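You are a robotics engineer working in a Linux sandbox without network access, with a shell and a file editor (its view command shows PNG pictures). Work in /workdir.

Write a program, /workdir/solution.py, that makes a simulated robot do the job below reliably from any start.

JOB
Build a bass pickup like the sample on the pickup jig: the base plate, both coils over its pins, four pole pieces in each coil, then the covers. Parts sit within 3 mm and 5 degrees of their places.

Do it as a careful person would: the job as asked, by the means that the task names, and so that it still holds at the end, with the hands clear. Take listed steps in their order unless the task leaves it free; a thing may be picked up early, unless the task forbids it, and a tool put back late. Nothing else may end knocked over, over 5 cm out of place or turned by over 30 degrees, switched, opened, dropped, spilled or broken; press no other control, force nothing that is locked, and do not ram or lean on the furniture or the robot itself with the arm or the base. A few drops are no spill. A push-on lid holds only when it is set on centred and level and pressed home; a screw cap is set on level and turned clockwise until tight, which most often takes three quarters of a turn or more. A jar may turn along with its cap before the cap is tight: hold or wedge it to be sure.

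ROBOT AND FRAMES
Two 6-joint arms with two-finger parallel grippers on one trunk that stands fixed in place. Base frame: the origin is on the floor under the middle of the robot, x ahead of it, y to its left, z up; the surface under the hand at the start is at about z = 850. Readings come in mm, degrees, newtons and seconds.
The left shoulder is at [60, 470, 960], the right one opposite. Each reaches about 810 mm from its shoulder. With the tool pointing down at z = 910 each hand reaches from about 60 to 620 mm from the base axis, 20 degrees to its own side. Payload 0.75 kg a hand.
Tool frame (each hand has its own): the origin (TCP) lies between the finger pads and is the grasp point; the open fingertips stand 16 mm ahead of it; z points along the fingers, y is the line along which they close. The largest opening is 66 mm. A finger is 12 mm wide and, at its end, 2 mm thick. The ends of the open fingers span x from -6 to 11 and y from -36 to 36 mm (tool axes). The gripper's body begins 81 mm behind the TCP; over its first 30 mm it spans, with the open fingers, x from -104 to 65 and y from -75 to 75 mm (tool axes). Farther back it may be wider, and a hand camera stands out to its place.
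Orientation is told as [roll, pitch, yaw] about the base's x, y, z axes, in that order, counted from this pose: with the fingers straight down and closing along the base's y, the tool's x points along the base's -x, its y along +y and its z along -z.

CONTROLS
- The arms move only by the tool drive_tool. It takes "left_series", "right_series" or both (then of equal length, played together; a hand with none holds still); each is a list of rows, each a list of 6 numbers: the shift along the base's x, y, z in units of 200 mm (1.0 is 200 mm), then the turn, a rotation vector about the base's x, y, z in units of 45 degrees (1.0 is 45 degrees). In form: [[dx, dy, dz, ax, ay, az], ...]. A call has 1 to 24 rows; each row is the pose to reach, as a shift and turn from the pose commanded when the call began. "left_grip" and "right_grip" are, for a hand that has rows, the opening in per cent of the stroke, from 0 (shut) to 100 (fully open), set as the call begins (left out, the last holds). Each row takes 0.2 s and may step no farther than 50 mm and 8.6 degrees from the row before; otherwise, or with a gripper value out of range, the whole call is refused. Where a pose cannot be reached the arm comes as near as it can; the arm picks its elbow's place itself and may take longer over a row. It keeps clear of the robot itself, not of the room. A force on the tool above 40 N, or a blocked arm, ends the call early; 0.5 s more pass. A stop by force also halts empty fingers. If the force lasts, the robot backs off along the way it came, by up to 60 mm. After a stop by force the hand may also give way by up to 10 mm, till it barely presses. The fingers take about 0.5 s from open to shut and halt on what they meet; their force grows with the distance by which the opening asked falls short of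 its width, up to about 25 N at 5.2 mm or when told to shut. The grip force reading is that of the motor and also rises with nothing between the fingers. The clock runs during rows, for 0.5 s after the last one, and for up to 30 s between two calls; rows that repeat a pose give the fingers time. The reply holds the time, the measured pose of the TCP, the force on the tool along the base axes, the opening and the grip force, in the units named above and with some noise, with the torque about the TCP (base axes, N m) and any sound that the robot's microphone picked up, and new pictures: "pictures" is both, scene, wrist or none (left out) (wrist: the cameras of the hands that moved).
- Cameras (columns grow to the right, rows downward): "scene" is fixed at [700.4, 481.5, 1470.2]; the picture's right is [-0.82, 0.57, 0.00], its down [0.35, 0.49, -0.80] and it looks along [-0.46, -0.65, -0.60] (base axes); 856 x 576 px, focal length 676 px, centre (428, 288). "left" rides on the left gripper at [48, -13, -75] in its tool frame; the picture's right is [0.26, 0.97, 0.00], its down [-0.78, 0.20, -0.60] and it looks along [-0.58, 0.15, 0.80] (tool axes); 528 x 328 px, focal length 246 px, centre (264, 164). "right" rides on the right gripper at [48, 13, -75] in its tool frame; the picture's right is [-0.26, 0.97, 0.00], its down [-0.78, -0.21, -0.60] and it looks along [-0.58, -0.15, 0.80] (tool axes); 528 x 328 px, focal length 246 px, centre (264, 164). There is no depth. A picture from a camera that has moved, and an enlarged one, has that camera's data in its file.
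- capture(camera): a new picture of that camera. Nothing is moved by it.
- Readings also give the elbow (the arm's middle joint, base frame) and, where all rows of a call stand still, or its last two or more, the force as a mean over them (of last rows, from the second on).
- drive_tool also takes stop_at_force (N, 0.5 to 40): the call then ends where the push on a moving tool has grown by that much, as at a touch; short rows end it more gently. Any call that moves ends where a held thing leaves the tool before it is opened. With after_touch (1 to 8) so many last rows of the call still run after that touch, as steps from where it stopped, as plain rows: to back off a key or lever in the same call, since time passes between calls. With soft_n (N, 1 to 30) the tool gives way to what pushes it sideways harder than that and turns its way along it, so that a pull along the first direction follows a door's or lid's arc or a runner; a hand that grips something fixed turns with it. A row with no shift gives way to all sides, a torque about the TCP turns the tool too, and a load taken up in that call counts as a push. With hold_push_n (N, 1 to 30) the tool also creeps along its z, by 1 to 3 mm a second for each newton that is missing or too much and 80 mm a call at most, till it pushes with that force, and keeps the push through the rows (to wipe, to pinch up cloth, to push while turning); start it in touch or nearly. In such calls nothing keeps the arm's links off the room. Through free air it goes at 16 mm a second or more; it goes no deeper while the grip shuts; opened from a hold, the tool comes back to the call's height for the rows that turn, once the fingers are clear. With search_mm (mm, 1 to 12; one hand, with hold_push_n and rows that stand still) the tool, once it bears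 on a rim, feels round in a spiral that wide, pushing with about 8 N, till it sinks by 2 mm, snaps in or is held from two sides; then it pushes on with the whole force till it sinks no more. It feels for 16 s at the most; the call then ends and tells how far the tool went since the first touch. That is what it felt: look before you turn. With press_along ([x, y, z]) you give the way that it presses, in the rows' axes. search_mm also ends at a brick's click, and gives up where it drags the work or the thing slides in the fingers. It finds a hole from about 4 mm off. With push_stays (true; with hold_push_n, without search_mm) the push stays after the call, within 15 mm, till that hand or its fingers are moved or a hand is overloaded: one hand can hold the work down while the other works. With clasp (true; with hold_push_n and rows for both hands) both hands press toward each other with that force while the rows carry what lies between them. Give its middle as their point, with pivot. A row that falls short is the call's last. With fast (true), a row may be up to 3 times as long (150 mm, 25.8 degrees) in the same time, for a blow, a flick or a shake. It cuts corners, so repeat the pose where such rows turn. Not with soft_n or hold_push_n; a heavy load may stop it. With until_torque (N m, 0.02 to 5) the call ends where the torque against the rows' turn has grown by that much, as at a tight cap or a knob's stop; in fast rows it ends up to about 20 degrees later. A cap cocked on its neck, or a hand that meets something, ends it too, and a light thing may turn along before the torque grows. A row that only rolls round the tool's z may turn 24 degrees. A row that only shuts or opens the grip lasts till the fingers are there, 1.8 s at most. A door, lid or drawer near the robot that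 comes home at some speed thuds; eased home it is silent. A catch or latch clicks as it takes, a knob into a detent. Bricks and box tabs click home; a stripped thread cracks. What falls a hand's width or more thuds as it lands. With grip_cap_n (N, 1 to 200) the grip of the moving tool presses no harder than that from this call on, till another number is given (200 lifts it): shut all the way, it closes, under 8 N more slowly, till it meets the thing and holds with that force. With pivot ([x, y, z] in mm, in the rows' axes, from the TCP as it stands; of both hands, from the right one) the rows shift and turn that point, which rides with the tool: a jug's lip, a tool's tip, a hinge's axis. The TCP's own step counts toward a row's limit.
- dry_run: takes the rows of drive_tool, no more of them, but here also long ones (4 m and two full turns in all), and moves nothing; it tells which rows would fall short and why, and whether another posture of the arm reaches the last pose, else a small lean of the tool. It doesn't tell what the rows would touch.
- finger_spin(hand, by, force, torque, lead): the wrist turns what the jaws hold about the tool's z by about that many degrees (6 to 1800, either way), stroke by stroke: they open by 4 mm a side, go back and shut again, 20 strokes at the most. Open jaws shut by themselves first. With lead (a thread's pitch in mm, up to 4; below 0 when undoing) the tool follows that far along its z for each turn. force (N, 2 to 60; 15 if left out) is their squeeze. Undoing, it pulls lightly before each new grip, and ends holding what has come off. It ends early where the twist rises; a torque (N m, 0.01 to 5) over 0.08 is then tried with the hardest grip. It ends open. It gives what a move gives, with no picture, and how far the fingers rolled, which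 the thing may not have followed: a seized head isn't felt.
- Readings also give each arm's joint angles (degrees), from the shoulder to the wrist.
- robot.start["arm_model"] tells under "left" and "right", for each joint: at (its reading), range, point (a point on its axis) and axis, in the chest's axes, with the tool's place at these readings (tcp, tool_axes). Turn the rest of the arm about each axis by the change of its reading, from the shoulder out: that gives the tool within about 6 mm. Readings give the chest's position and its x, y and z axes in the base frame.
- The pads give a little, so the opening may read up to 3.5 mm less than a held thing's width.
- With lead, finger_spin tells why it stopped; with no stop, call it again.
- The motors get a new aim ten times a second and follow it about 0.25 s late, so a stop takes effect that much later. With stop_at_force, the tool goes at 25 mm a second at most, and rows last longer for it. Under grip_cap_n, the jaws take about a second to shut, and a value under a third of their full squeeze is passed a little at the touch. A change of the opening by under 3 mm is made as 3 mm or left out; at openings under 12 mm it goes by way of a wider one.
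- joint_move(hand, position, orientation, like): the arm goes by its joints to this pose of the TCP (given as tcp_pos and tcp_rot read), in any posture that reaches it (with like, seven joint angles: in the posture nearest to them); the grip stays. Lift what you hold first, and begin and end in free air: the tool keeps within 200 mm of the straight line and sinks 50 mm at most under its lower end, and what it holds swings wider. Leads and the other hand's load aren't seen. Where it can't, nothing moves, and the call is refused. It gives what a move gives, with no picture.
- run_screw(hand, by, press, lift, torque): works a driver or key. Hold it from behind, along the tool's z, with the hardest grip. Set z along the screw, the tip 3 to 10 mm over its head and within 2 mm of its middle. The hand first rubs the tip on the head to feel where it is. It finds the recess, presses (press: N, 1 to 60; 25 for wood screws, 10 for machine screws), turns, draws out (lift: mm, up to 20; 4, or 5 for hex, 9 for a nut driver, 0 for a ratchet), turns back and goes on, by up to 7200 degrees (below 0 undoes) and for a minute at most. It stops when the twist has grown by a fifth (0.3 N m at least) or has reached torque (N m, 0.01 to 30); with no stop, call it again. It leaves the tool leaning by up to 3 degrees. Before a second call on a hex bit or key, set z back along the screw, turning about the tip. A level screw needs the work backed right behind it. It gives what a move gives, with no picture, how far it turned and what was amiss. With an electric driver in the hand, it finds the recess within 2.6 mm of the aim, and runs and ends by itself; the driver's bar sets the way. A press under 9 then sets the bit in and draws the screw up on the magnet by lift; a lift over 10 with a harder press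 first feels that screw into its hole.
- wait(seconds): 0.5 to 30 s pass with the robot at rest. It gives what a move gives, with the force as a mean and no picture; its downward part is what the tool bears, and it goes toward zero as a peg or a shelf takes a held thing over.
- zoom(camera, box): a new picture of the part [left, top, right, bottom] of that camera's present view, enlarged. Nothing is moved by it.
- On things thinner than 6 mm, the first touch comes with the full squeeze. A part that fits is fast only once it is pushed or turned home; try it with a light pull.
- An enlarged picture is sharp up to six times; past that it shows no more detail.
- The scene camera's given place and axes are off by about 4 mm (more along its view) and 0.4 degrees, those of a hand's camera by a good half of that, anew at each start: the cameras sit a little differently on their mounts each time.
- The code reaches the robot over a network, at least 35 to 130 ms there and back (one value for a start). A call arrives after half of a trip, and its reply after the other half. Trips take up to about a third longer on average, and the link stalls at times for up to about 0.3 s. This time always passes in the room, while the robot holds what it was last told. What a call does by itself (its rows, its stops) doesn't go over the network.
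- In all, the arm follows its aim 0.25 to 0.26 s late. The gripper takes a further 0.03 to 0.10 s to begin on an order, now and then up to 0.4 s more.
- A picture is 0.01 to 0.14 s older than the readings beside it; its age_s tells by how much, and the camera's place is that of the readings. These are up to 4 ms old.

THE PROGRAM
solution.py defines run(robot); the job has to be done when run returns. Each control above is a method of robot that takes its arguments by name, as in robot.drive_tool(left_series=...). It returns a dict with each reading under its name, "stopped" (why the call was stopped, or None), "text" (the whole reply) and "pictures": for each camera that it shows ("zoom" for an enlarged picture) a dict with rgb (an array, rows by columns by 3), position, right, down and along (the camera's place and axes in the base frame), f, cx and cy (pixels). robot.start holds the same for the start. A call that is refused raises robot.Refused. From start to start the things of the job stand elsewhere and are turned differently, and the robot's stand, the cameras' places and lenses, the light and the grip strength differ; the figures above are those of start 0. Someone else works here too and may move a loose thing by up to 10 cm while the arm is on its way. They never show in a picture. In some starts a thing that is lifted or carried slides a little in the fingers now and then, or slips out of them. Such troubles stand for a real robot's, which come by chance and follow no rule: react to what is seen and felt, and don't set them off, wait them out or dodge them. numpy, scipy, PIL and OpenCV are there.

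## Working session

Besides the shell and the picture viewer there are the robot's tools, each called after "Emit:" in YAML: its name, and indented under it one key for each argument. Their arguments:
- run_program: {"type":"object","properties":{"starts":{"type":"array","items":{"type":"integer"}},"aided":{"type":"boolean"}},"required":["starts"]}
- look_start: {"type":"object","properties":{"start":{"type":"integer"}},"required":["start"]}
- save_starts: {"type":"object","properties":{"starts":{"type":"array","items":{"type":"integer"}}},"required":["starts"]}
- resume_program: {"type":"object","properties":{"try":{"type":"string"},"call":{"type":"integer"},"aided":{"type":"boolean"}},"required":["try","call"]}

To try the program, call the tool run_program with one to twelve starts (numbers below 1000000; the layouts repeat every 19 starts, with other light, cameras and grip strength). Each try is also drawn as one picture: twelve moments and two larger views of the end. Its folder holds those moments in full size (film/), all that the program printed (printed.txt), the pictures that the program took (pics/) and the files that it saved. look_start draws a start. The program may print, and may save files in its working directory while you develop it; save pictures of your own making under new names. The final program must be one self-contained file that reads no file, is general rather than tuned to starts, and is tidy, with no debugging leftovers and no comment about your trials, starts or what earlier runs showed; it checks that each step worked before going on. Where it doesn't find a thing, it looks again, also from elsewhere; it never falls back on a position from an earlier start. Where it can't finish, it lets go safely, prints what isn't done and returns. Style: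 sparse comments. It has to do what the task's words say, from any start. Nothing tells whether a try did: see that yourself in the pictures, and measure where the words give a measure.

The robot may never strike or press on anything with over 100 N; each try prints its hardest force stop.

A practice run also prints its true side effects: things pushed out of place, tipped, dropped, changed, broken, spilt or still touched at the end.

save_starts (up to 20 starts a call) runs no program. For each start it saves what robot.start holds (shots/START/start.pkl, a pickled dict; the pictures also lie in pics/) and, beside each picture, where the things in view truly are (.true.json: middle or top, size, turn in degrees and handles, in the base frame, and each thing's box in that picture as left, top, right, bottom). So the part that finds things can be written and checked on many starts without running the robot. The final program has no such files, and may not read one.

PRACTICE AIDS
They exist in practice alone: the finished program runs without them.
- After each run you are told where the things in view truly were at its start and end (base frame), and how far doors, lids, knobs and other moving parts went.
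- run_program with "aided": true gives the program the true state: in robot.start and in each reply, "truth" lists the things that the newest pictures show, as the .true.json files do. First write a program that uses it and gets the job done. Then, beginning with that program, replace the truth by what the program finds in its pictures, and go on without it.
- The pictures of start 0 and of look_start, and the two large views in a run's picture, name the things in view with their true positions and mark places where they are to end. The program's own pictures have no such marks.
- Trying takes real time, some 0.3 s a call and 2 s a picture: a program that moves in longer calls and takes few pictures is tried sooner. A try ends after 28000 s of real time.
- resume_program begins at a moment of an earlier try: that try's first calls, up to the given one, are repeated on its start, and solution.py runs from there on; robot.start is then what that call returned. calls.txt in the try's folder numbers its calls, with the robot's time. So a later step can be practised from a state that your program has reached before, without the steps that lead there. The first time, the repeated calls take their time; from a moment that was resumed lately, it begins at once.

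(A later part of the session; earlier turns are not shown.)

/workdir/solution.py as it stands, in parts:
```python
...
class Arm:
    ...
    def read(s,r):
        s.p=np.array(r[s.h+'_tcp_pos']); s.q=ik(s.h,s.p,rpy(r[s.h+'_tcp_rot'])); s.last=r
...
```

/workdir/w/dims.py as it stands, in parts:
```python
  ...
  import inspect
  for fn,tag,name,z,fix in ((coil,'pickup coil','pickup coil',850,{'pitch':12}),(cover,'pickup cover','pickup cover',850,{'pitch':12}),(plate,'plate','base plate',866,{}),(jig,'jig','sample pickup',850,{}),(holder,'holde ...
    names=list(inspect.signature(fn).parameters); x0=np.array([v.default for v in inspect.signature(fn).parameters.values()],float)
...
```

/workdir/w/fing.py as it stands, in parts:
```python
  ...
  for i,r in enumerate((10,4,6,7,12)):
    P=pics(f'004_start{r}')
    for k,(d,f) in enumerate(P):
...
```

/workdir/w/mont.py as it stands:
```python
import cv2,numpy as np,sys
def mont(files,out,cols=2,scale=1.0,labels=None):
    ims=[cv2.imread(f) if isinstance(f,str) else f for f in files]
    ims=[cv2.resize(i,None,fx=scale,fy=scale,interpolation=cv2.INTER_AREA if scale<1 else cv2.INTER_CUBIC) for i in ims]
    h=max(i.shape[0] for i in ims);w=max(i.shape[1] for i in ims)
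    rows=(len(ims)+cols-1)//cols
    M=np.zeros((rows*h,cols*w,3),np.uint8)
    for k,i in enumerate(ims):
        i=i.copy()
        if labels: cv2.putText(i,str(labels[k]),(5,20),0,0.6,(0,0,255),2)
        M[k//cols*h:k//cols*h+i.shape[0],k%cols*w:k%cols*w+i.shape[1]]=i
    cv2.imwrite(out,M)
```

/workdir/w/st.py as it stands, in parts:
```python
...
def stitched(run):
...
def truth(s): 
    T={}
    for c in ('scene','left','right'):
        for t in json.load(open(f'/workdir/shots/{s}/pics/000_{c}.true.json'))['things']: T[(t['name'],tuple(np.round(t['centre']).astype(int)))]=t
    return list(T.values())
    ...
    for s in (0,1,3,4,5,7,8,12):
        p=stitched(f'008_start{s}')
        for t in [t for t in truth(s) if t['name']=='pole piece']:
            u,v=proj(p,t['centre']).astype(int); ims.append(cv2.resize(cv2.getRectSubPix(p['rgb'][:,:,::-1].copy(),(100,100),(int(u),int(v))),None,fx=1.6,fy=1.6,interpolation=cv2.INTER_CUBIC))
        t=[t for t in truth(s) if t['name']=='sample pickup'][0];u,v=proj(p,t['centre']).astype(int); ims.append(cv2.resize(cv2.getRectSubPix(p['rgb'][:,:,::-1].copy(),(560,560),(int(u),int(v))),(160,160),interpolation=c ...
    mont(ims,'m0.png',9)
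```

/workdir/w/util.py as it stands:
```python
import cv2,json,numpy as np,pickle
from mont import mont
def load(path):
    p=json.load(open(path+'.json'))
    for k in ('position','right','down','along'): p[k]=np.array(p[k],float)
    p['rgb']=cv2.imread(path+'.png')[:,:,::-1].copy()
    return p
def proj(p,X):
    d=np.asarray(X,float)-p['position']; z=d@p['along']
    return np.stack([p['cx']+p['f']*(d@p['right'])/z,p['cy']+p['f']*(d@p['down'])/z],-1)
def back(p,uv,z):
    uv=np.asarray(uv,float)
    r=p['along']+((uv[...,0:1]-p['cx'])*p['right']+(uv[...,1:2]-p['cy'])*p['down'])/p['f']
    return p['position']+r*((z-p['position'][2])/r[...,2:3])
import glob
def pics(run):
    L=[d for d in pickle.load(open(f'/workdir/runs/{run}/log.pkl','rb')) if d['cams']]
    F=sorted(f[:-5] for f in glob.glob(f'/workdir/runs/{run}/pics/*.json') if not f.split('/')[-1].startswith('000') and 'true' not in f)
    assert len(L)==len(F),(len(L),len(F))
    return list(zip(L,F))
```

View /workdir/w/m0.png

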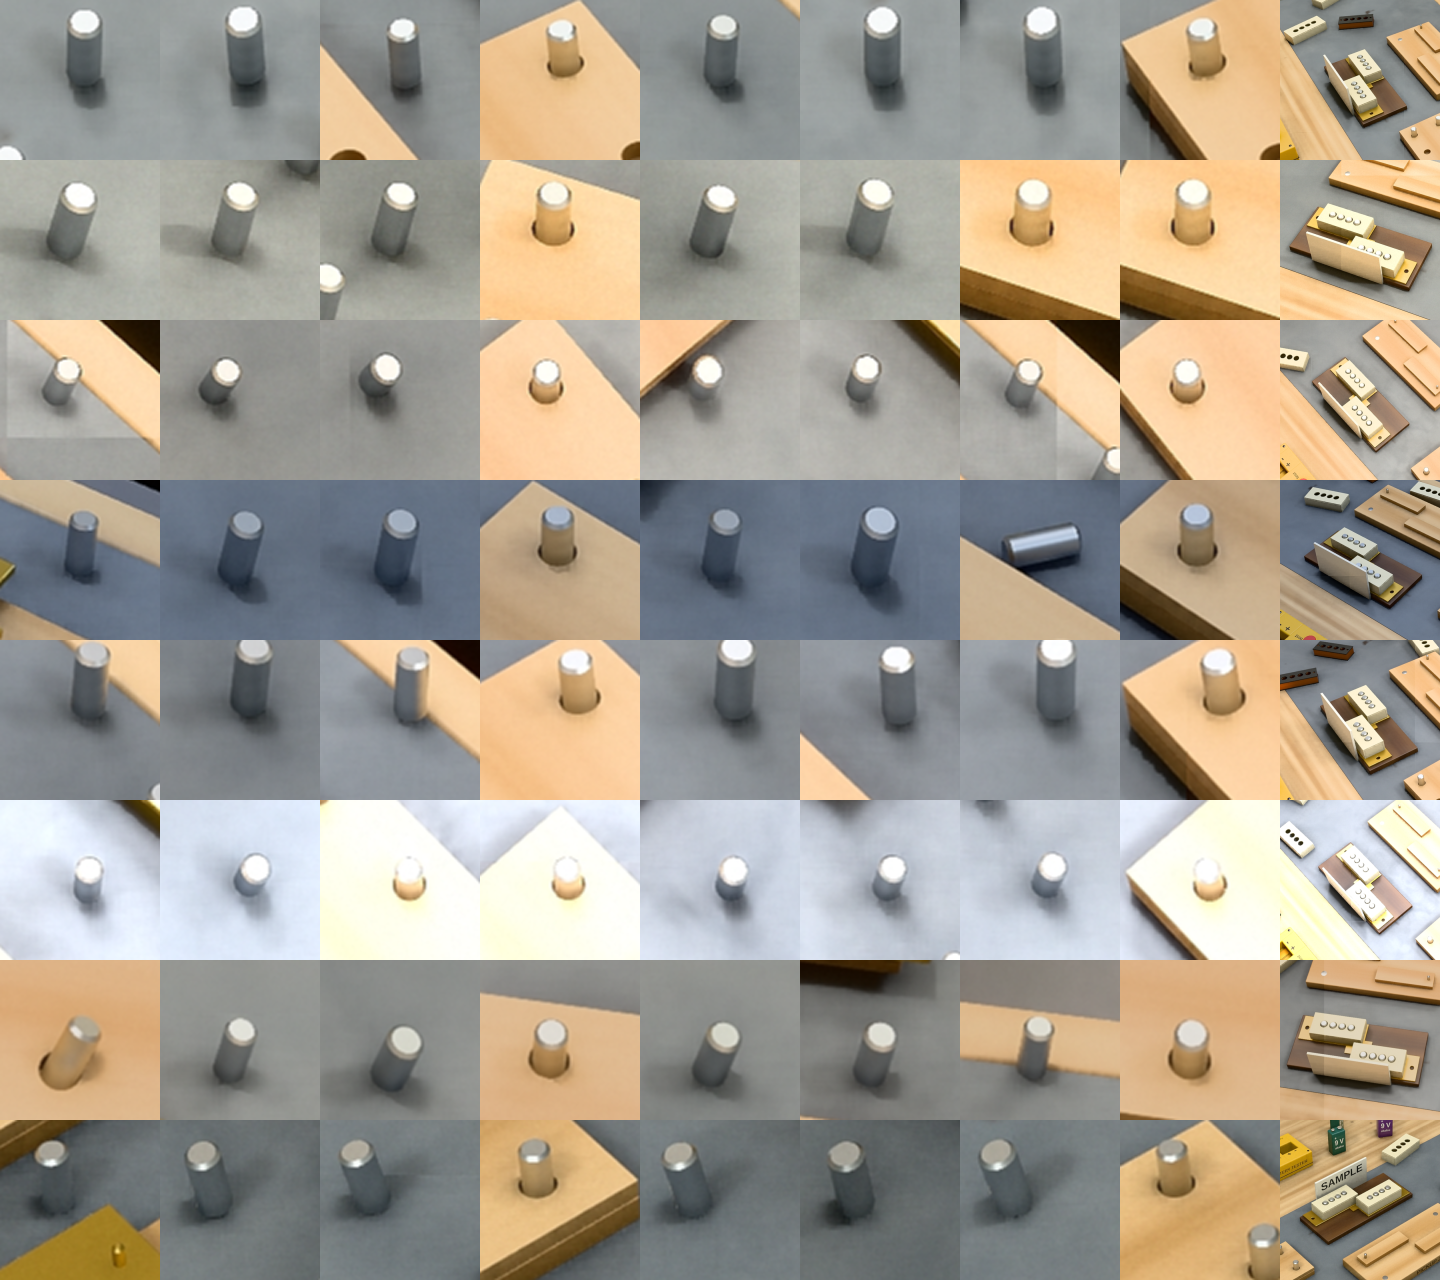

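```bash
mkdir -p /workdir/src; cd /workdir/src; cat > a_geom.py <<'E'
"""Builds a bass pickup on its jig: base plate, two coils, eight pole pieces, two covers.

Known shapes are fitted to the edges in the pictures. One Kalman filter holds the poses of the
things together with the errors of the arms and cameras, so each look also calibrates the robot.
Lengths are in mm and angles in radians.
"""
import itertools

import cv2
import numpy as np
from numpy.linalg import inv, norm
from scipy.spatial.transform import Rotation

DEG = np.pi / 180
TABLE = 850.0
UP = np.array([0.0, 0.0, 1.0])


class Mishap(Exception):
    """A step did not work out."""


# ---------------------------------------------------------------- poses

def pose(R=None, p=(0, 0, 0)):
    T = np.eye(4)
    T[:3, 3] = p
    if R is not None:
        T[:3, :3] = R
    return T


def turn(v):
    return Rotation.from_rotvec(v).as_matrix()


def flat(x, y, z, yaw=0.0):
    return pose(turn(UP * yaw), (x, y, z))


def raised(T, dz):
    return pose(p=UP * dz) @ T


def apply(T, X):
    return np.asarray(X, float) @ T[:3, :3].T + T[:3, 3]


def twist(x):
    return pose(turn(x[3:]), x[:3])


def untwist(T):
    return np.r_[T[:3, 3], Rotation.from_matrix(T[:3, :3]).as_rotvec()]


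def adjoint(T):
    R = T[:3, :3]
    return np.block([[R, np.cross(T[:3, 3], R.T).T], [np.zeros((3, 3)), R]])


def yaw_of(T):
    return np.arctan2(T[1, 0], T[0, 0])


def unit(v):
    return np.asarray(v, float) / (norm(v) + 1e-12)


def spread(*sigmas):
    """Covariance of a twist from three lengths and three angles in degrees."""
    return np.diag(np.square(np.array(sigmas) * [1, 1, 1, DEG, DEG, DEG]))


# ---------------------------------------------------------------- shapes
# An edge is a row of point, tangent and the normal of a face that has to be in view.
# Each shape has its origin in the middle of its underside and its length along x.

def line(a, b, n, face=UP):
    a, b = np.array(a, float), np.array(b, float)
    s = (np.arange(n)[:, None] + 0.75) / (n + 0.5)
    return np.hstack([a + s * (b - a), np.tile(np.r_[unit(b - a), face], (n, 1))])


def arc(x, y, z, r, n, middle=0.0, width=2 * np.pi, face=UP):
    a = middle + width * ((np.arange(n) + 0.5) / n - 0.5)
    out = np.stack([np.cos(a), np.sin(a), 0 * a], 1)
    return np.hstack([out * r + [x, y, z], np.cross(UP, out), np.tile(face, (n, 1))])


class Shape:
    def __init__(self, boxes, circles=(), step=2.5):
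        """boxes: x, y, length, width, bottom, top; circles: x, y, z, radius, points."""
        edges = [arc(*c) for c in circles]
        for x, y, length, width, bottom, top in boxes:
            corners = np.array([(-1, -1), (1, -1), (1, 1), (-1, 1)]) * [length / 2, width / 2] + [x, y]
            for a, b in zip(corners, np.roll(corners, -1, 0)):
                n = int(norm(b - a) / step)
                edges += [line([*a, top], [*b, top], n),
                          line([*a, bottom], [*b, bottom], n // 2, np.cross(unit([*(b - a), 0]), UP))]
        self.rows = np.vstack(edges)
        self.low = np.array([(x - l / 2, y - w / 2, z) for x, y, l, w, z, _ in boxes])
        self.high = np.array([(x + l / 2, y + w / 2, z) for x, y, l, w, _, z in boxes])
        self.size = self.high.max(0) * [2, 2, 1]
        sideways = np.c_[np.cross(self.rows[:, 3:6], UP)[:, :2] * 0.6, np.full(len(self.rows), -0.1)]
        inner = [self.contains(self.rows[:, :3] + sideways * [s, s, 1]) for s in (1, -1)]
        on_circle = np.arange(len(self.rows)) < sum(c[4] for c in circles)
        self.rows = self.rows[on_circle | ~(inner[0] & inner[1]) | (self.rows[:, 8] < 0.5)]

    def contains(self, X):
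        return ((X[:, None] > self.low) & (X[:, None] < self.high)).all(2).any(1)

    def edges(self, eye):
        return self.rows

    def hides(self, eye, X):
        rays = (X - eye)[:, None] + 1e-9
        a, b = (self.low + 0.3 - eye) / rays, (self.high - 0.3 - eye) / rays
        enter, leave = np.minimum(a, b).max(2), np.maximum(a, b).min(2)
        return ((enter < leave) & (enter < 1) & (leave > 0)).any(1)


class Rod(Shape):
    """A chamfered cylinder, whose outline depends on where it is seen from."""

    def __init__(self, radius, length, chamfer):
        super().__init__([(0, 0, 2 * radius, 2 * radius, 0, length)])
        self.radius, self.length, self.chamfer = radius, length, chamfer

    def edges(self, eye):
        r, c = self.radius, self.chamfer
        near, far, out = (self.length, 0, 1) if eye[2] > self.length / 2 else (0, self.length, -1)
        face, toward = unit(eye), np.arctan2(eye[1], eye[0])
        side = r * np.array([-np.sin(toward), np.cos(toward)])
        steep = abs(eye[2] - near) / norm(eye - UP * near)
        rows = [line([*s, near - out * c], [*s, far + out * c], 12, face) for s in (side, -side)]
        rows.append(arc(0, 0, far + out * c, r, 8, toward, 2.6, face))
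        if steep > 0.3:
            rows.append(arc(0, 0, near, r - c, 20, face=face))
        rows.append(arc(0, 0, near - out * c, r, 12, toward, 2 * np.pi if steep > 0.8 else 3.4, face))
        return np.vstack(rows)


SIDES = (1, -1)
BORES = (-18, -6, 6, 18)
SOCKETS = [(x, y) for x in (-60, -20, 20, 60) for y in (-20, 20)]
SOCKET_FLOOR = 8.0
SHAPES = {
    'jig': Shape([(0, 0, 190, 85, 0, 12)] + [(40.2 * s, -17 * s, 80, 22, 12, 20) for s in SIDES],
                 [c for s in SIDES for c in ((73 * s, 26 * s, 12, 4, 10), (73 * s, -17 * s, 27.2, 2, 8))], 4.5),
    'plate': Shape([(37.2 * s, -17 * s, 86, 34, 0, 3) for s in SIDES] + [(0, 0, 32, 20, 0, 3)],
                   [(73 * s, -17 * s, 3, 2.65, 12) for s in SIDES], 3.5),
    'rest': Shape([(0, 0, 150, 60, 0, 13)], step=4),
    'holder': Shape([(0, 0, 160, 70, 0, 14)], [(x, y, 14, 4.75, 10) for x, y in SOCKETS], 4.5),
    'coil': Shape([(0, 0, 62, 24, 0, 14)],
                  [(x, 0, 14, 4.35, 16) for x in BORES] + [(27 * s, 0, 14, 1.85, 8) for s in SIDES]),
    'cover': Shape([(0, 0, 68, 30, 0, 16.3)], [(x, 0, 16.3, 4.8, 16) for x in BORES]),
    'pole': Rod(4.0, 19.0, 0.9),
}
E
cat > b_vis.py <<'E'


# ---------------------------------------------------------------- pictures

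class Picture:
    def __init__(self, rgb, f, centre, source, mask=None):
        self.rgb, self.f, self.centre, self.source = rgb, f, np.array(centre, float), source
        self.size = np.array(rgb.shape[1::-1])
        self.mask = np.zeros(rgb.shape[:2], bool) if mask is None else mask
        self.cache = {}

    @classmethod
    def of(cls, shot, source):
        return cls(np.asarray(shot['rgb'], np.uint8), shot['f'], (shot['cx'] - 0.5, shot['cy'] - 0.5), source)

    def pixels(self, X):
        return self.centre + self.f * X[..., :2] / np.maximum(X[..., 2:], 1.0)

    def shows(self, uv, margin=3):
        ok = ((uv > margin) & (uv < self.size - 1 - margin)).all(-1)
        ok[ok] = ~self.mask[uv[ok][:, 1].astype(int), uv[ok][:, 0].astype(int)]
        return ok

    def around(self, uv, margin):
        a = np.clip(uv.min(0) - margin, 0, self.size - 16).astype(int)
        b = np.clip(uv.max(0) + margin, a + 16, self.size).astype(int)
        window = np.s_[a[1]:b[1], a[0]:b[0]]
        return Picture(self.rgb[window], self.f, self.centre - a, self.source, self.mask[window])

    def soft(self, sigma):
        if sigma not in self.cache:
            self.cache[sigma] = cv2.GaussianBlur(self.rgb.astype(np.float32), (0, 0), sigma)
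        return self.cache[sigma]

    def grain(self, sigma):
        """Edge directions as cosine and sine of the doubled angle, scaled by local prominence."""
        sigma = 1.25 ** round(np.log(max(sigma, 0.8)) / np.log(1.25))
        if ('grain', sigma) not in self.cache:
            gx, gy = (cv2.Sobel(self.soft(sigma), cv2.CV_32F, *d) * (sigma / 8) for d in ((1, 0), (0, 1)))
            energy = (gx * gx + gy * gy).sum(2) * ~self.mask
            weight = ~self.mask / (energy + cv2.GaussianBlur(energy, (0, 0), 3 * sigma) + 3)
            both = [(gy * gy - gx * gx).sum(2) * weight, -2 * (gx * gy).sum(2) * weight]
            self.cache['grain', sigma] = np.dstack(both).astype(np.float32)
        return self.cache['grain', sigma]

    def project(self, M, edges):
        """Camera points, pixels and pixel tangents of edges at the pose M in the camera's frame."""
        X = apply(M, edges[:, :3])
        uv = self.pixels(X)
        along = self.pixels(X + 0.1 * edges[:, 3:6] @ M[:3, :3].T) - uv
        return X, uv, along / (norm(along, axis=1, keepdims=True) + 1e-9)

    def agreement(self, uv, along, sigma):
        """For each row of pixel sets, how well edges with the given tangents show there."""
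        doubled = np.stack([along[:, 0] ** 2 - along[:, 1] ** 2, 2 * along[:, 0] * along[:, 1]], 1)
        return sample(self.grain(sigma), uv).reshape(len(uv), -1) @ doubled.ravel() / len(along)

    def nearest_edges(self, uv, along, radius):
        """Offsets along the normals to the most likely edge; NaN where there is none."""
        normal = along[:, ::-1] * [1, -1]
        steps = np.arange(-radius - 1, radius + 2)
        grid = uv[:, None] + steps[:, None] * normal[:, None]
        image = self.soft(0.8 if radius < 7 else 1.4)
        profile = sum(sample(image, grid + k * along[:, None]) for k in (-1.5, 0, 1.5))
        slope = norm(profile[:, 2:] - profile[:, :-2], axis=2) / 6
        slope *= sample((~self.mask).astype(np.float32), grid)[:, 1:-1] > 0.99
        a, b, c = slope[:, :-2], slope[:, 1:-1], slope[:, 2:]
        peaks = b * ((b >= a) & (b > c) & (b > 2) & (a * c > 0))
        best = np.argmax(np.sqrt(peaks) * np.exp(-(steps[2:-2] / radius) ** 2), 1)
        at = np.arange(len(uv)), best
        offset = steps[2:-2][best] + 0.5 * (a[at] - c[at]) / np.minimum(a[at] - 2 * b[at] + c[at], -1e-6)
        return np.where(peaks[at] > 0, offset, np.nan), normal


def sample(image, uv):
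    return cv2.remap(image, uv.astype(np.float32), None, cv2.INTER_LINEAR)


def pixel_jacobian(picture, M, edges, X, normal):
    a = picture.f / X[:, 2:] * np.c_[normal, -(normal * X[:, :2]).sum(1) / X[:, 2]] @ M[:3, :3]
    return np.c_[a, np.cross(edges[:, :3], a)]


class Fit:
    """A pose in a camera's frame, with the quadratic form of what the edges say about it."""

    def __init__(self, M, quality=0.0, seen=0, H=None, b=None):
        self.M, self.quality, self.seen, self.H, self.b = M, quality, seen, H, b


def refine(picture, M, prior, S, outline, radius):
    """Pulls the edges onto the picture, from M, under the prior pose with covariance S."""
    stiffness = inv(S)
    for reach in np.geomspace(max(radius, 3), 3, 4).round().astype(int):
        edges = outline(M)
        _, uv, along = picture.project(M, edges)
        keep = picture.shows(uv)
        if keep.sum() < 12:
            return Fit(M)
        edges, uv, along = edges[keep], uv[keep], along[keep]
        offset, normal = picture.nearest_edges(uv, along, reach)
        found = np.isfinite(offset)
        target = uv + np.nan_to_num(offset)[:, None] * normal
        for scale in (0.5, 0.3, 0.22, 0.22):
            X = apply(M, edges[:, :3])
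            miss = ((target - picture.pixels(X)) * normal).sum(1)
            J = pixel_jacobian(picture, M, edges, X, normal)
            weight = found / (1 + (miss / (scale * reach)) ** 2) ** 2 * (4 / reach) ** 2
            H, b = J.T @ (J * weight[:, None]), J.T @ (weight * miss)
            step = np.linalg.solve(H + stiffness, b - stiffness @ untwist(inv(prior) @ M))
            M = M @ twist(step)
    _, uv, along = picture.project(M, edges)
    quality = picture.agreement(uv[None], along, 0.12 * picture.f / norm(M[:3, 3]))[0]
    return Fit(M, quality, len(edges), H, b - H @ step)


def locate(picture, prior, S, outline, step):
    """Tries many poses drawn from the prior on blurred edges and refines the best few."""
    edges = outline(prior)
    if len(edges) < 12:
        return Fit(prior)
    X, uv, along = picture.project(prior, edges)
    step *= picture.f / norm(X.mean(0))
    root = np.linalg.cholesky(S)
    J = pixel_jacobian(picture, prior, edges, X, along[:, ::-1] * [1, -1]) @ root
    widths = np.linalg.svd(J, compute_uv=False) / np.sqrt(len(edges))
    picture = picture.around(uv, 20 + 6 * norm(widths))
    if widths[0] < 0.5 * step:
        return refine(picture, prior, prior, S, outline, 3 + 4 * widths[0])
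    count = int(min(30000, 60 * np.prod(np.maximum(1, 2 * widths / step))))
    draws = np.random.default_rng(0).normal(0, 1.25, (count, 6))
    draws[0] = 0
    few = np.linspace(0, len(edges) - 1, min(len(edges), 110)).astype(int)
    X, moves = X[few].astype(np.float32), (draws @ root.T).astype(np.float32)
    levers = np.stack([np.broadcast_to(e, (len(few), 3)) for e in np.eye(3)]
                      + [np.cross(e, edges[few, :3]) for e in np.eye(3)]) @ prior[:3, :3].T
    levers = levers.reshape(6, -1).astype(np.float32)
    scores = np.concatenate([
        picture.agreement(picture.pixels(X + (part @ levers).reshape(len(part), -1, 3)), along[few], 0.8 * step)
        for part in np.array_split(moves, 1 + count // 4000)]) - 0.002 * (draws ** 2).sum(1)
    fits = []
    for _ in range(2 + min(5, count // 600)):
        best = np.argmax(scores)
        fit = refine(picture, prior @ twist(moves[best].astype(float)), prior, S, outline, 2.5 * step)
        miss = np.linalg.solve(root, untwist(inv(prior) @ fit.M))
        fits.append((fit.quality * min(1, fit.seen / (0.6 * max(picture.shows(picture.project(prior, edges)[1]).sum(), 1)))
                     - 0.002 * miss @ miss, len(fits), fit))
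        scores[norm((draws - draws[best]) @ np.linalg.qr(J)[1].T, axis=1) < 0.8 * step * np.sqrt(len(edges))] = -9
    return max(fits)[2]


def peaks(scores, count, gap):
    """Row and column of the highest separate peaks."""
    scores, found = scores.copy(), []
    for _ in range(count):
        row, column = np.unravel_index(np.argmax(scores), scores.shape)
        found.append((row, column))
        cv2.circle(scores, (int(column), int(row)), gap, -9, -1)
    return found


def ground_grid(area, z, step):
    x, y = np.meshgrid(np.arange(area[0], area[1], step), np.arange(area[2], area[3], step))
    return np.dstack([x, y, np.full(x.shape, z)])


def scan_tops(picture, camera, shape, base, area, count):
    """Likely poses of a flat-topped shape, from its top edges in a view from above."""
    rows = shape.rows[shape.rows[:, 8] > 0.5]
    heights, tally = np.unique(rows[:, 2], return_counts=True)
    rows = rows[rows[:, 2] == heights[np.argmax(tally)]]
    grid = ground_grid(area, base + rows[0, 2], 1.0)
    uv = picture.pixels(apply(inv(camera), grid))
    above = Picture(sample(picture.soft(0.8), uv), 1, (0, 0), None, ~picture.shows(uv, 8))
    grain = cv2.split(above.grain(1.0 if shape.size[0] < 100 else 1.5))
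    half = int(norm(shape.size[:2]) / 2) + 2
    best, best_yaw = np.full(grid.shape[:2], -9, np.float32), np.zeros(grid.shape[:2])
    for yaw in np.arange(0, np.pi, 2.2 / half):
        R = turn(UP * yaw)
        u, v = (rows[:, :3] @ R.T + half)[:, :2].round().astype(int).T
        angle = 2 * (np.arctan2(rows[:, 4], rows[:, 3]) + yaw)
        score = 0
        for plane, values in zip(grain, (np.cos(angle), np.sin(angle))):
            kernel = np.zeros((2 * half + 1,) * 2, np.float32)
            kernel[v, u] = values / len(rows)
            score = score + cv2.filter2D(plane, -1, kernel, borderType=cv2.BORDER_CONSTANT)
        best_yaw[score > best] = yaw
        best = np.maximum(best, score)
    return [(best[at], flat(*grid[at][:2], base, best_yaw[at])) for at in peaks(best, count, 20)]


def scan_rods(picture, camera, stances, area, count):
    """Likely poses of a pole piece in any of the stances, which are poses above the base's origin."""
    view, shape = inv(camera), SHAPES['pole']
    grid = ground_grid(area, 0.0, 1.0)
    best, best_stance = np.full(grid.shape[:2], -9, np.float32), np.zeros(grid.shape[:2], int)
    for row, column in itertools.product(range(0, grid.shape[0], 60), range(0, grid.shape[1], 60)):
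        window = np.s_[row:row + 60, column:column + 60]
        shifts = grid[window].reshape(-1, 3)
        middle = shifts.mean(0)
        moves = ((shifts - middle) @ camera[:3, :3]).astype(np.float32)[:, None]
        for k, stance in enumerate(stances):
            M = view @ pose(p=middle) @ stance
            X, uv, along = picture.project(M, shape.edges(inv(M)[:3, 3])[::2])
            if X[0, 2] < 40 or (uv < -200).any() or (uv > picture.size + 200).any():
                break
            score = picture.agreement(picture.pixels(X.astype(np.float32) + moves), along, 0.5 * picture.f / X[0, 2])
            score = score.reshape(best[window].shape)
            best_stance[window][score > best[window]] = k
            best[window] = np.maximum(best[window], score)
    return [(best[at], pose(p=grid[at]) @ stances[best_stance[at]]) for at in peaks(best, count, 7)]
E
cd ../w; cat > lib.py <<'E'
import glob,sys
for f in sorted(glob.glob('/workdir/src/[a-y]_*.py')): exec(compile(open(f).read(),f,'exec'))
np.set_printoptions(precision=2,suppress=True,linewidth=200)
def campose(p):
    u,_,vt=np.linalg.svd(np.stack([p['right'],p['down'],p['along']],1)); return pose(u@vt,p['position'])
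E
cat > t1.py <<'E'
from lib import *
from st import stitched,truth
import time
NM={'plate':'base plate','coil':'pickup coil','cover':'pickup cover','holder':'pole piece holder','jig':'sample pickup','pole':'pole piece','rest':'plate rest'}
area=(180,700,-660,440)
for s in map(int,sys.argv[1:]):
    p=stitched(f'008_start{s}'); pic=Picture.of(p,'scene'); C=campose(p); tr=truth(s); print('start',s)
    for k,base,n in (('jig',850,3),('holder',850,3),('plate',863,3),('coil',850,6),('cover',850,7),('pole',850,14)):
        t0=time.time()
        c=scan_tops(pic,C,SHAPES[k],base,area,n) if k!='pole' else scan_rods(pic,C,[flat(0,0,850)],area,n)
        t1=time.time();o=[]
        for sc,T in c:
            def outline(M):
                sh=SHAPES[k]; eye=inv(M)[:3,3]; E=sh.edges(eye); d=eye-E[:,:3]
                ok=(d*E[:,6:9]).sum(1)>0.1*norm(d,axis=1)
                if k!='pole': ok&=~sh.hides(eye,E[:,:3])
                return E[ok]
            f=locate(pic,inv(C)@T,spread(1,1,4 if k!='pole' else 1,.4,.4,1.5),outline,0.8)
            d=min(norm(np.array(t['centre'][:2])-[128*(k=='jig'),0]-T[:2,3]) for t in tr if t['name']==NM[k])
            o.append('%s%.2f/%.2f'%('*' if d<18 else '(%d,%d)'%tuple(T[:2,3]),sc,f.quality))
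        print('  ',k,'%.1f %.1f'%(t1-t0,time.time()-t1),*o)
E
python3 t1.py 0 4 7 8 12
```

```text
start 0
   jig 27.7 0.3 *0.71/0.56 *0.43/0.40 (379,-280)0.39/0.33
   holder 18.5 0.3 *0.72/0.70 (470,-2)0.43/0.43 (470,-82)0.42/0.41
   plate 18.8 0.2 *0.63/0.61 (471,-40)0.41/0.27 (503,-251)0.37/0.25
   coil 10.2 0.2 *0.62/0.66 *0.59/0.64 (452,-559)0.31/0.29 (530,-469)0.30/0.29 *0.30/0.40 (423,-430)0.29/0.31
   cover 11.5 0.3 *0.69/0.69 *0.68/0.68 (484,-303)0.64/0.56 (519,-241)0.60/0.55 (299,-290)0.43/0.38 (445,-436)0.40/0.32 (484,-279)0.39/0.34
   pole 7.0 0.3 *0.53/0.56 *0.51/0.57 *0.50/0.56 *0.49/0.56 *0.47/0.58 *0.45/0.53 *0.42/0.37 *0.41/0.37 *0.39/0.41 *0.36/0.35 *0.36/0.32 *0.35/0.29 *0.34/0.39 *0.34/0.29
start 4
   jig 28.6 0.4 *0.69/0.60 (491,13)0.43/0.21 (377,-180)0.42/0.35
   holder 20.3 0.3 *0.73/0.70 (484,-13)0.44/0.42 (491,67)0.42/0.43
   plate 20.0 0.2 *0.64/0.62 (489,28)0.41/0.30 (401,-218)0.34/0.30
   coil 10.3 0.2 *0.58/0.66 *0.58/0.66 (308,-225)0.31/0.28 (418,-366)0.31/0.28 *0.29/0.31 (380,-457)0.28/0.30
   cover 11.5 0.3 *0.70/0.69 *0.68/0.68 (478,-245)0.61/0.56 (360,-446)0.41/0.34 (513,-183)0.41/0.38 (321,-366)0.37/0.28 (312,-247)0.36/0.34
   pole 7.2 0.3 *0.55/0.59 *0.54/0.58 *0.52/0.57 *0.49/0.54 *0.46/0.48 *0.42/0.44 *0.40/0.42 (680,-307)0.33/0.30 (677,-315)0.31/0.29 (646,-292)0.31/0.20 (674,-322)0.27/0.29 (650,-284)0.27/0.17 (610,-413)0.25/0.22 (630,-312)0.24/0.23
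start 7
   jig 26.2 0.2 *0.68/0.58 (334,-122)0.40/0.31 (285,47)0.37/0.20
   holder 18.3 0.2 *0.64/0.66 (423,27)0.37/0.39 (423,107)0.37/0.39
   plate 18.0 0.2 *0.58/0.59 (459,-145)0.47/0.43 (424,68)0.39/0.31
   coil 10.0 0.2 *0.60/0.70 *0.57/0.67 (433,-397)0.32/0.30 (492,-304)0.32/0.31 (258,-297)0.27/0.29 (641,-638)0.27/0.18
   cover 11.2 0.2 *0.65/0.59 *0.65/0.61 (440,-182)0.51/0.50 (372,-387)0.43/0.32 (474,-122)0.42/0.44 (271,-316)0.35/0.26 (427,-372)0.34/0.29
   pole 5.0 0.3 *0.46/0.45 *0.39/0.45 *0.38/0.43 (375,-380)0.36/0.34 *0.33/0.38 (361,-217)0.33/0.30 (366,-402)0.32/0.29 *0.32/0.43 (371,-390)0.32/0.31 (502,149)0.32/0.23 (564,86)0.29/0.25 *0.29/0.28 (662,-269)0.29/0.27 (557,52)0.28/0.21
start 8
   jig 25.8 0.3 *0.73/0.62 (437,-27)0.41/0.33 (437,-79)0.40/0.32
   holder 18.1 0.2 *0.69/0.68 (529,203)0.41/0.44 (529,123)0.40/0.40
   plate 18.2 0.2 *0.65/0.64 (530,163)0.40/0.26 (566,-52)0.33/0.39
   coil 10.1 0.2 *0.63/0.70 *0.62/0.70 (592,-187)0.32/0.22 (572,-25)0.32/0.20 (447,-201)0.32/0.29 (376,-62)0.29/0.31
   cover 11.4 0.3 *0.71/0.67 *0.70/0.68 (541,-86)0.53/0.56 (452,-273)0.42/0.32 (613,-172)0.38/0.32 (576,-24)0.38/0.43 (429,-186)0.35/0.32
   pole 4.9 0.3 *0.51/0.57 *0.51/0.56 *0.51/0.56 *0.50/0.54 *0.49/0.54 *0.43/0.42 *0.40/0.41 (376,-66)0.36/0.26 (365,-87)0.34/0.28 (429,154)0.33/0.27 (370,-77)0.33/0.29 (360,-98)0.32/0.27 *0.30/0.29 (576,-6)0.29/0.31
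start 12
   jig 25.4 0.3 *0.65/0.60 (436,-538)0.51/0.27 (431,128)0.47/0.21
   holder 18.6 0.3 *0.68/0.62 (436,75)0.43/0.41 (436,156)0.41/0.41
   plate 18.6 0.2 *0.62/0.59 (434,117)0.39/0.24 (373,-518)0.37/0.29
   coil 10.0 0.2 *0.62/0.66 *0.60/0.66 (541,-258)0.30/0.27 (415,-374)0.29/0.27 (444,-472)0.28/0.25 (373,-272)0.27/0.30
   cover 11.2 0.2 *0.67/0.70 *0.67/0.69 (465,-142)0.63/0.56 (500,-80)0.59/0.54 (392,-259)0.42/0.32 (291,-261)0.41/0.29 (304,146)0.36/0.31
   pole 6.7 0.3 *0.41/0.46 *0.36/0.42 *0.34/0.38 *0.33/0.41 *0.32/0.46 (675,-231)0.28/0.26 *0.27/0.32 (367,-173)0.27/0.24 (316,-26)0.27/0.26 (450,-172)0.26/0.25 (184,-192)0.24/0.17 (302,-552)0.24/0.22 (464,50)0.24/0.29 (423,50)0.24/0.32
```

```bash
cd /workdir/w; cat > t2.py <<'E'
from lib import *
from util import *
from st import truth
from scipy.optimize import least_squares
def mk(h=6,oy=-5,sl=90,sy=33,sh=55,ch=25.3,L=170,W=75):
    return Shape([(0,0,L,W,0,h),(0,sy,sl,2,h,sh)]+[(30*s,oy-17*s,68,30,h+3,ch) for s in SIDES]+[(37.2*s,oy-17*s,86,34,h,h+3) for s in SIDES])
ims=[]
for r in (4,6,10,12):
    p=[load(f) for d,f in pics(f'004_start{r}') if d['tag']=='sample'][0]; C=campose(p); pic=Picture.of(p,'scene')
    t=[t for t in truth(r) if t['name']=='sample pickup'][0]; sh=mk(*map(float,sys.argv[1:]))
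    def outline(M):
        eye=inv(M)[:3,3]; E=sh.edges(eye); d=eye-E[:,:3]
        return E[((d*E[:,6:9]).sum(1)>0.1*norm(d,axis=1))&~sh.hides(eye,E[:,:3])]
    f=locate(pic,inv(C)@flat(*t['centre'][:2],850,-np.pi/2),spread(6,6,3,.4,.4,.5),outline,1.0); print(f.quality)
    im=p['rgb'][:,:,::-1].copy()
    for u in pic.project(f.M,outline(f.M))[1]: cv2.circle(im,tuple(np.round(u).astype(int)),1,(0,0,255),-1)
    ims.append(im)
mont(ims,'m0.png',2)
E
python3 t2.py
```

```text
0.4023058492632982
0.4217133921802451
0.4523760885283664
0.46219666667412307
```

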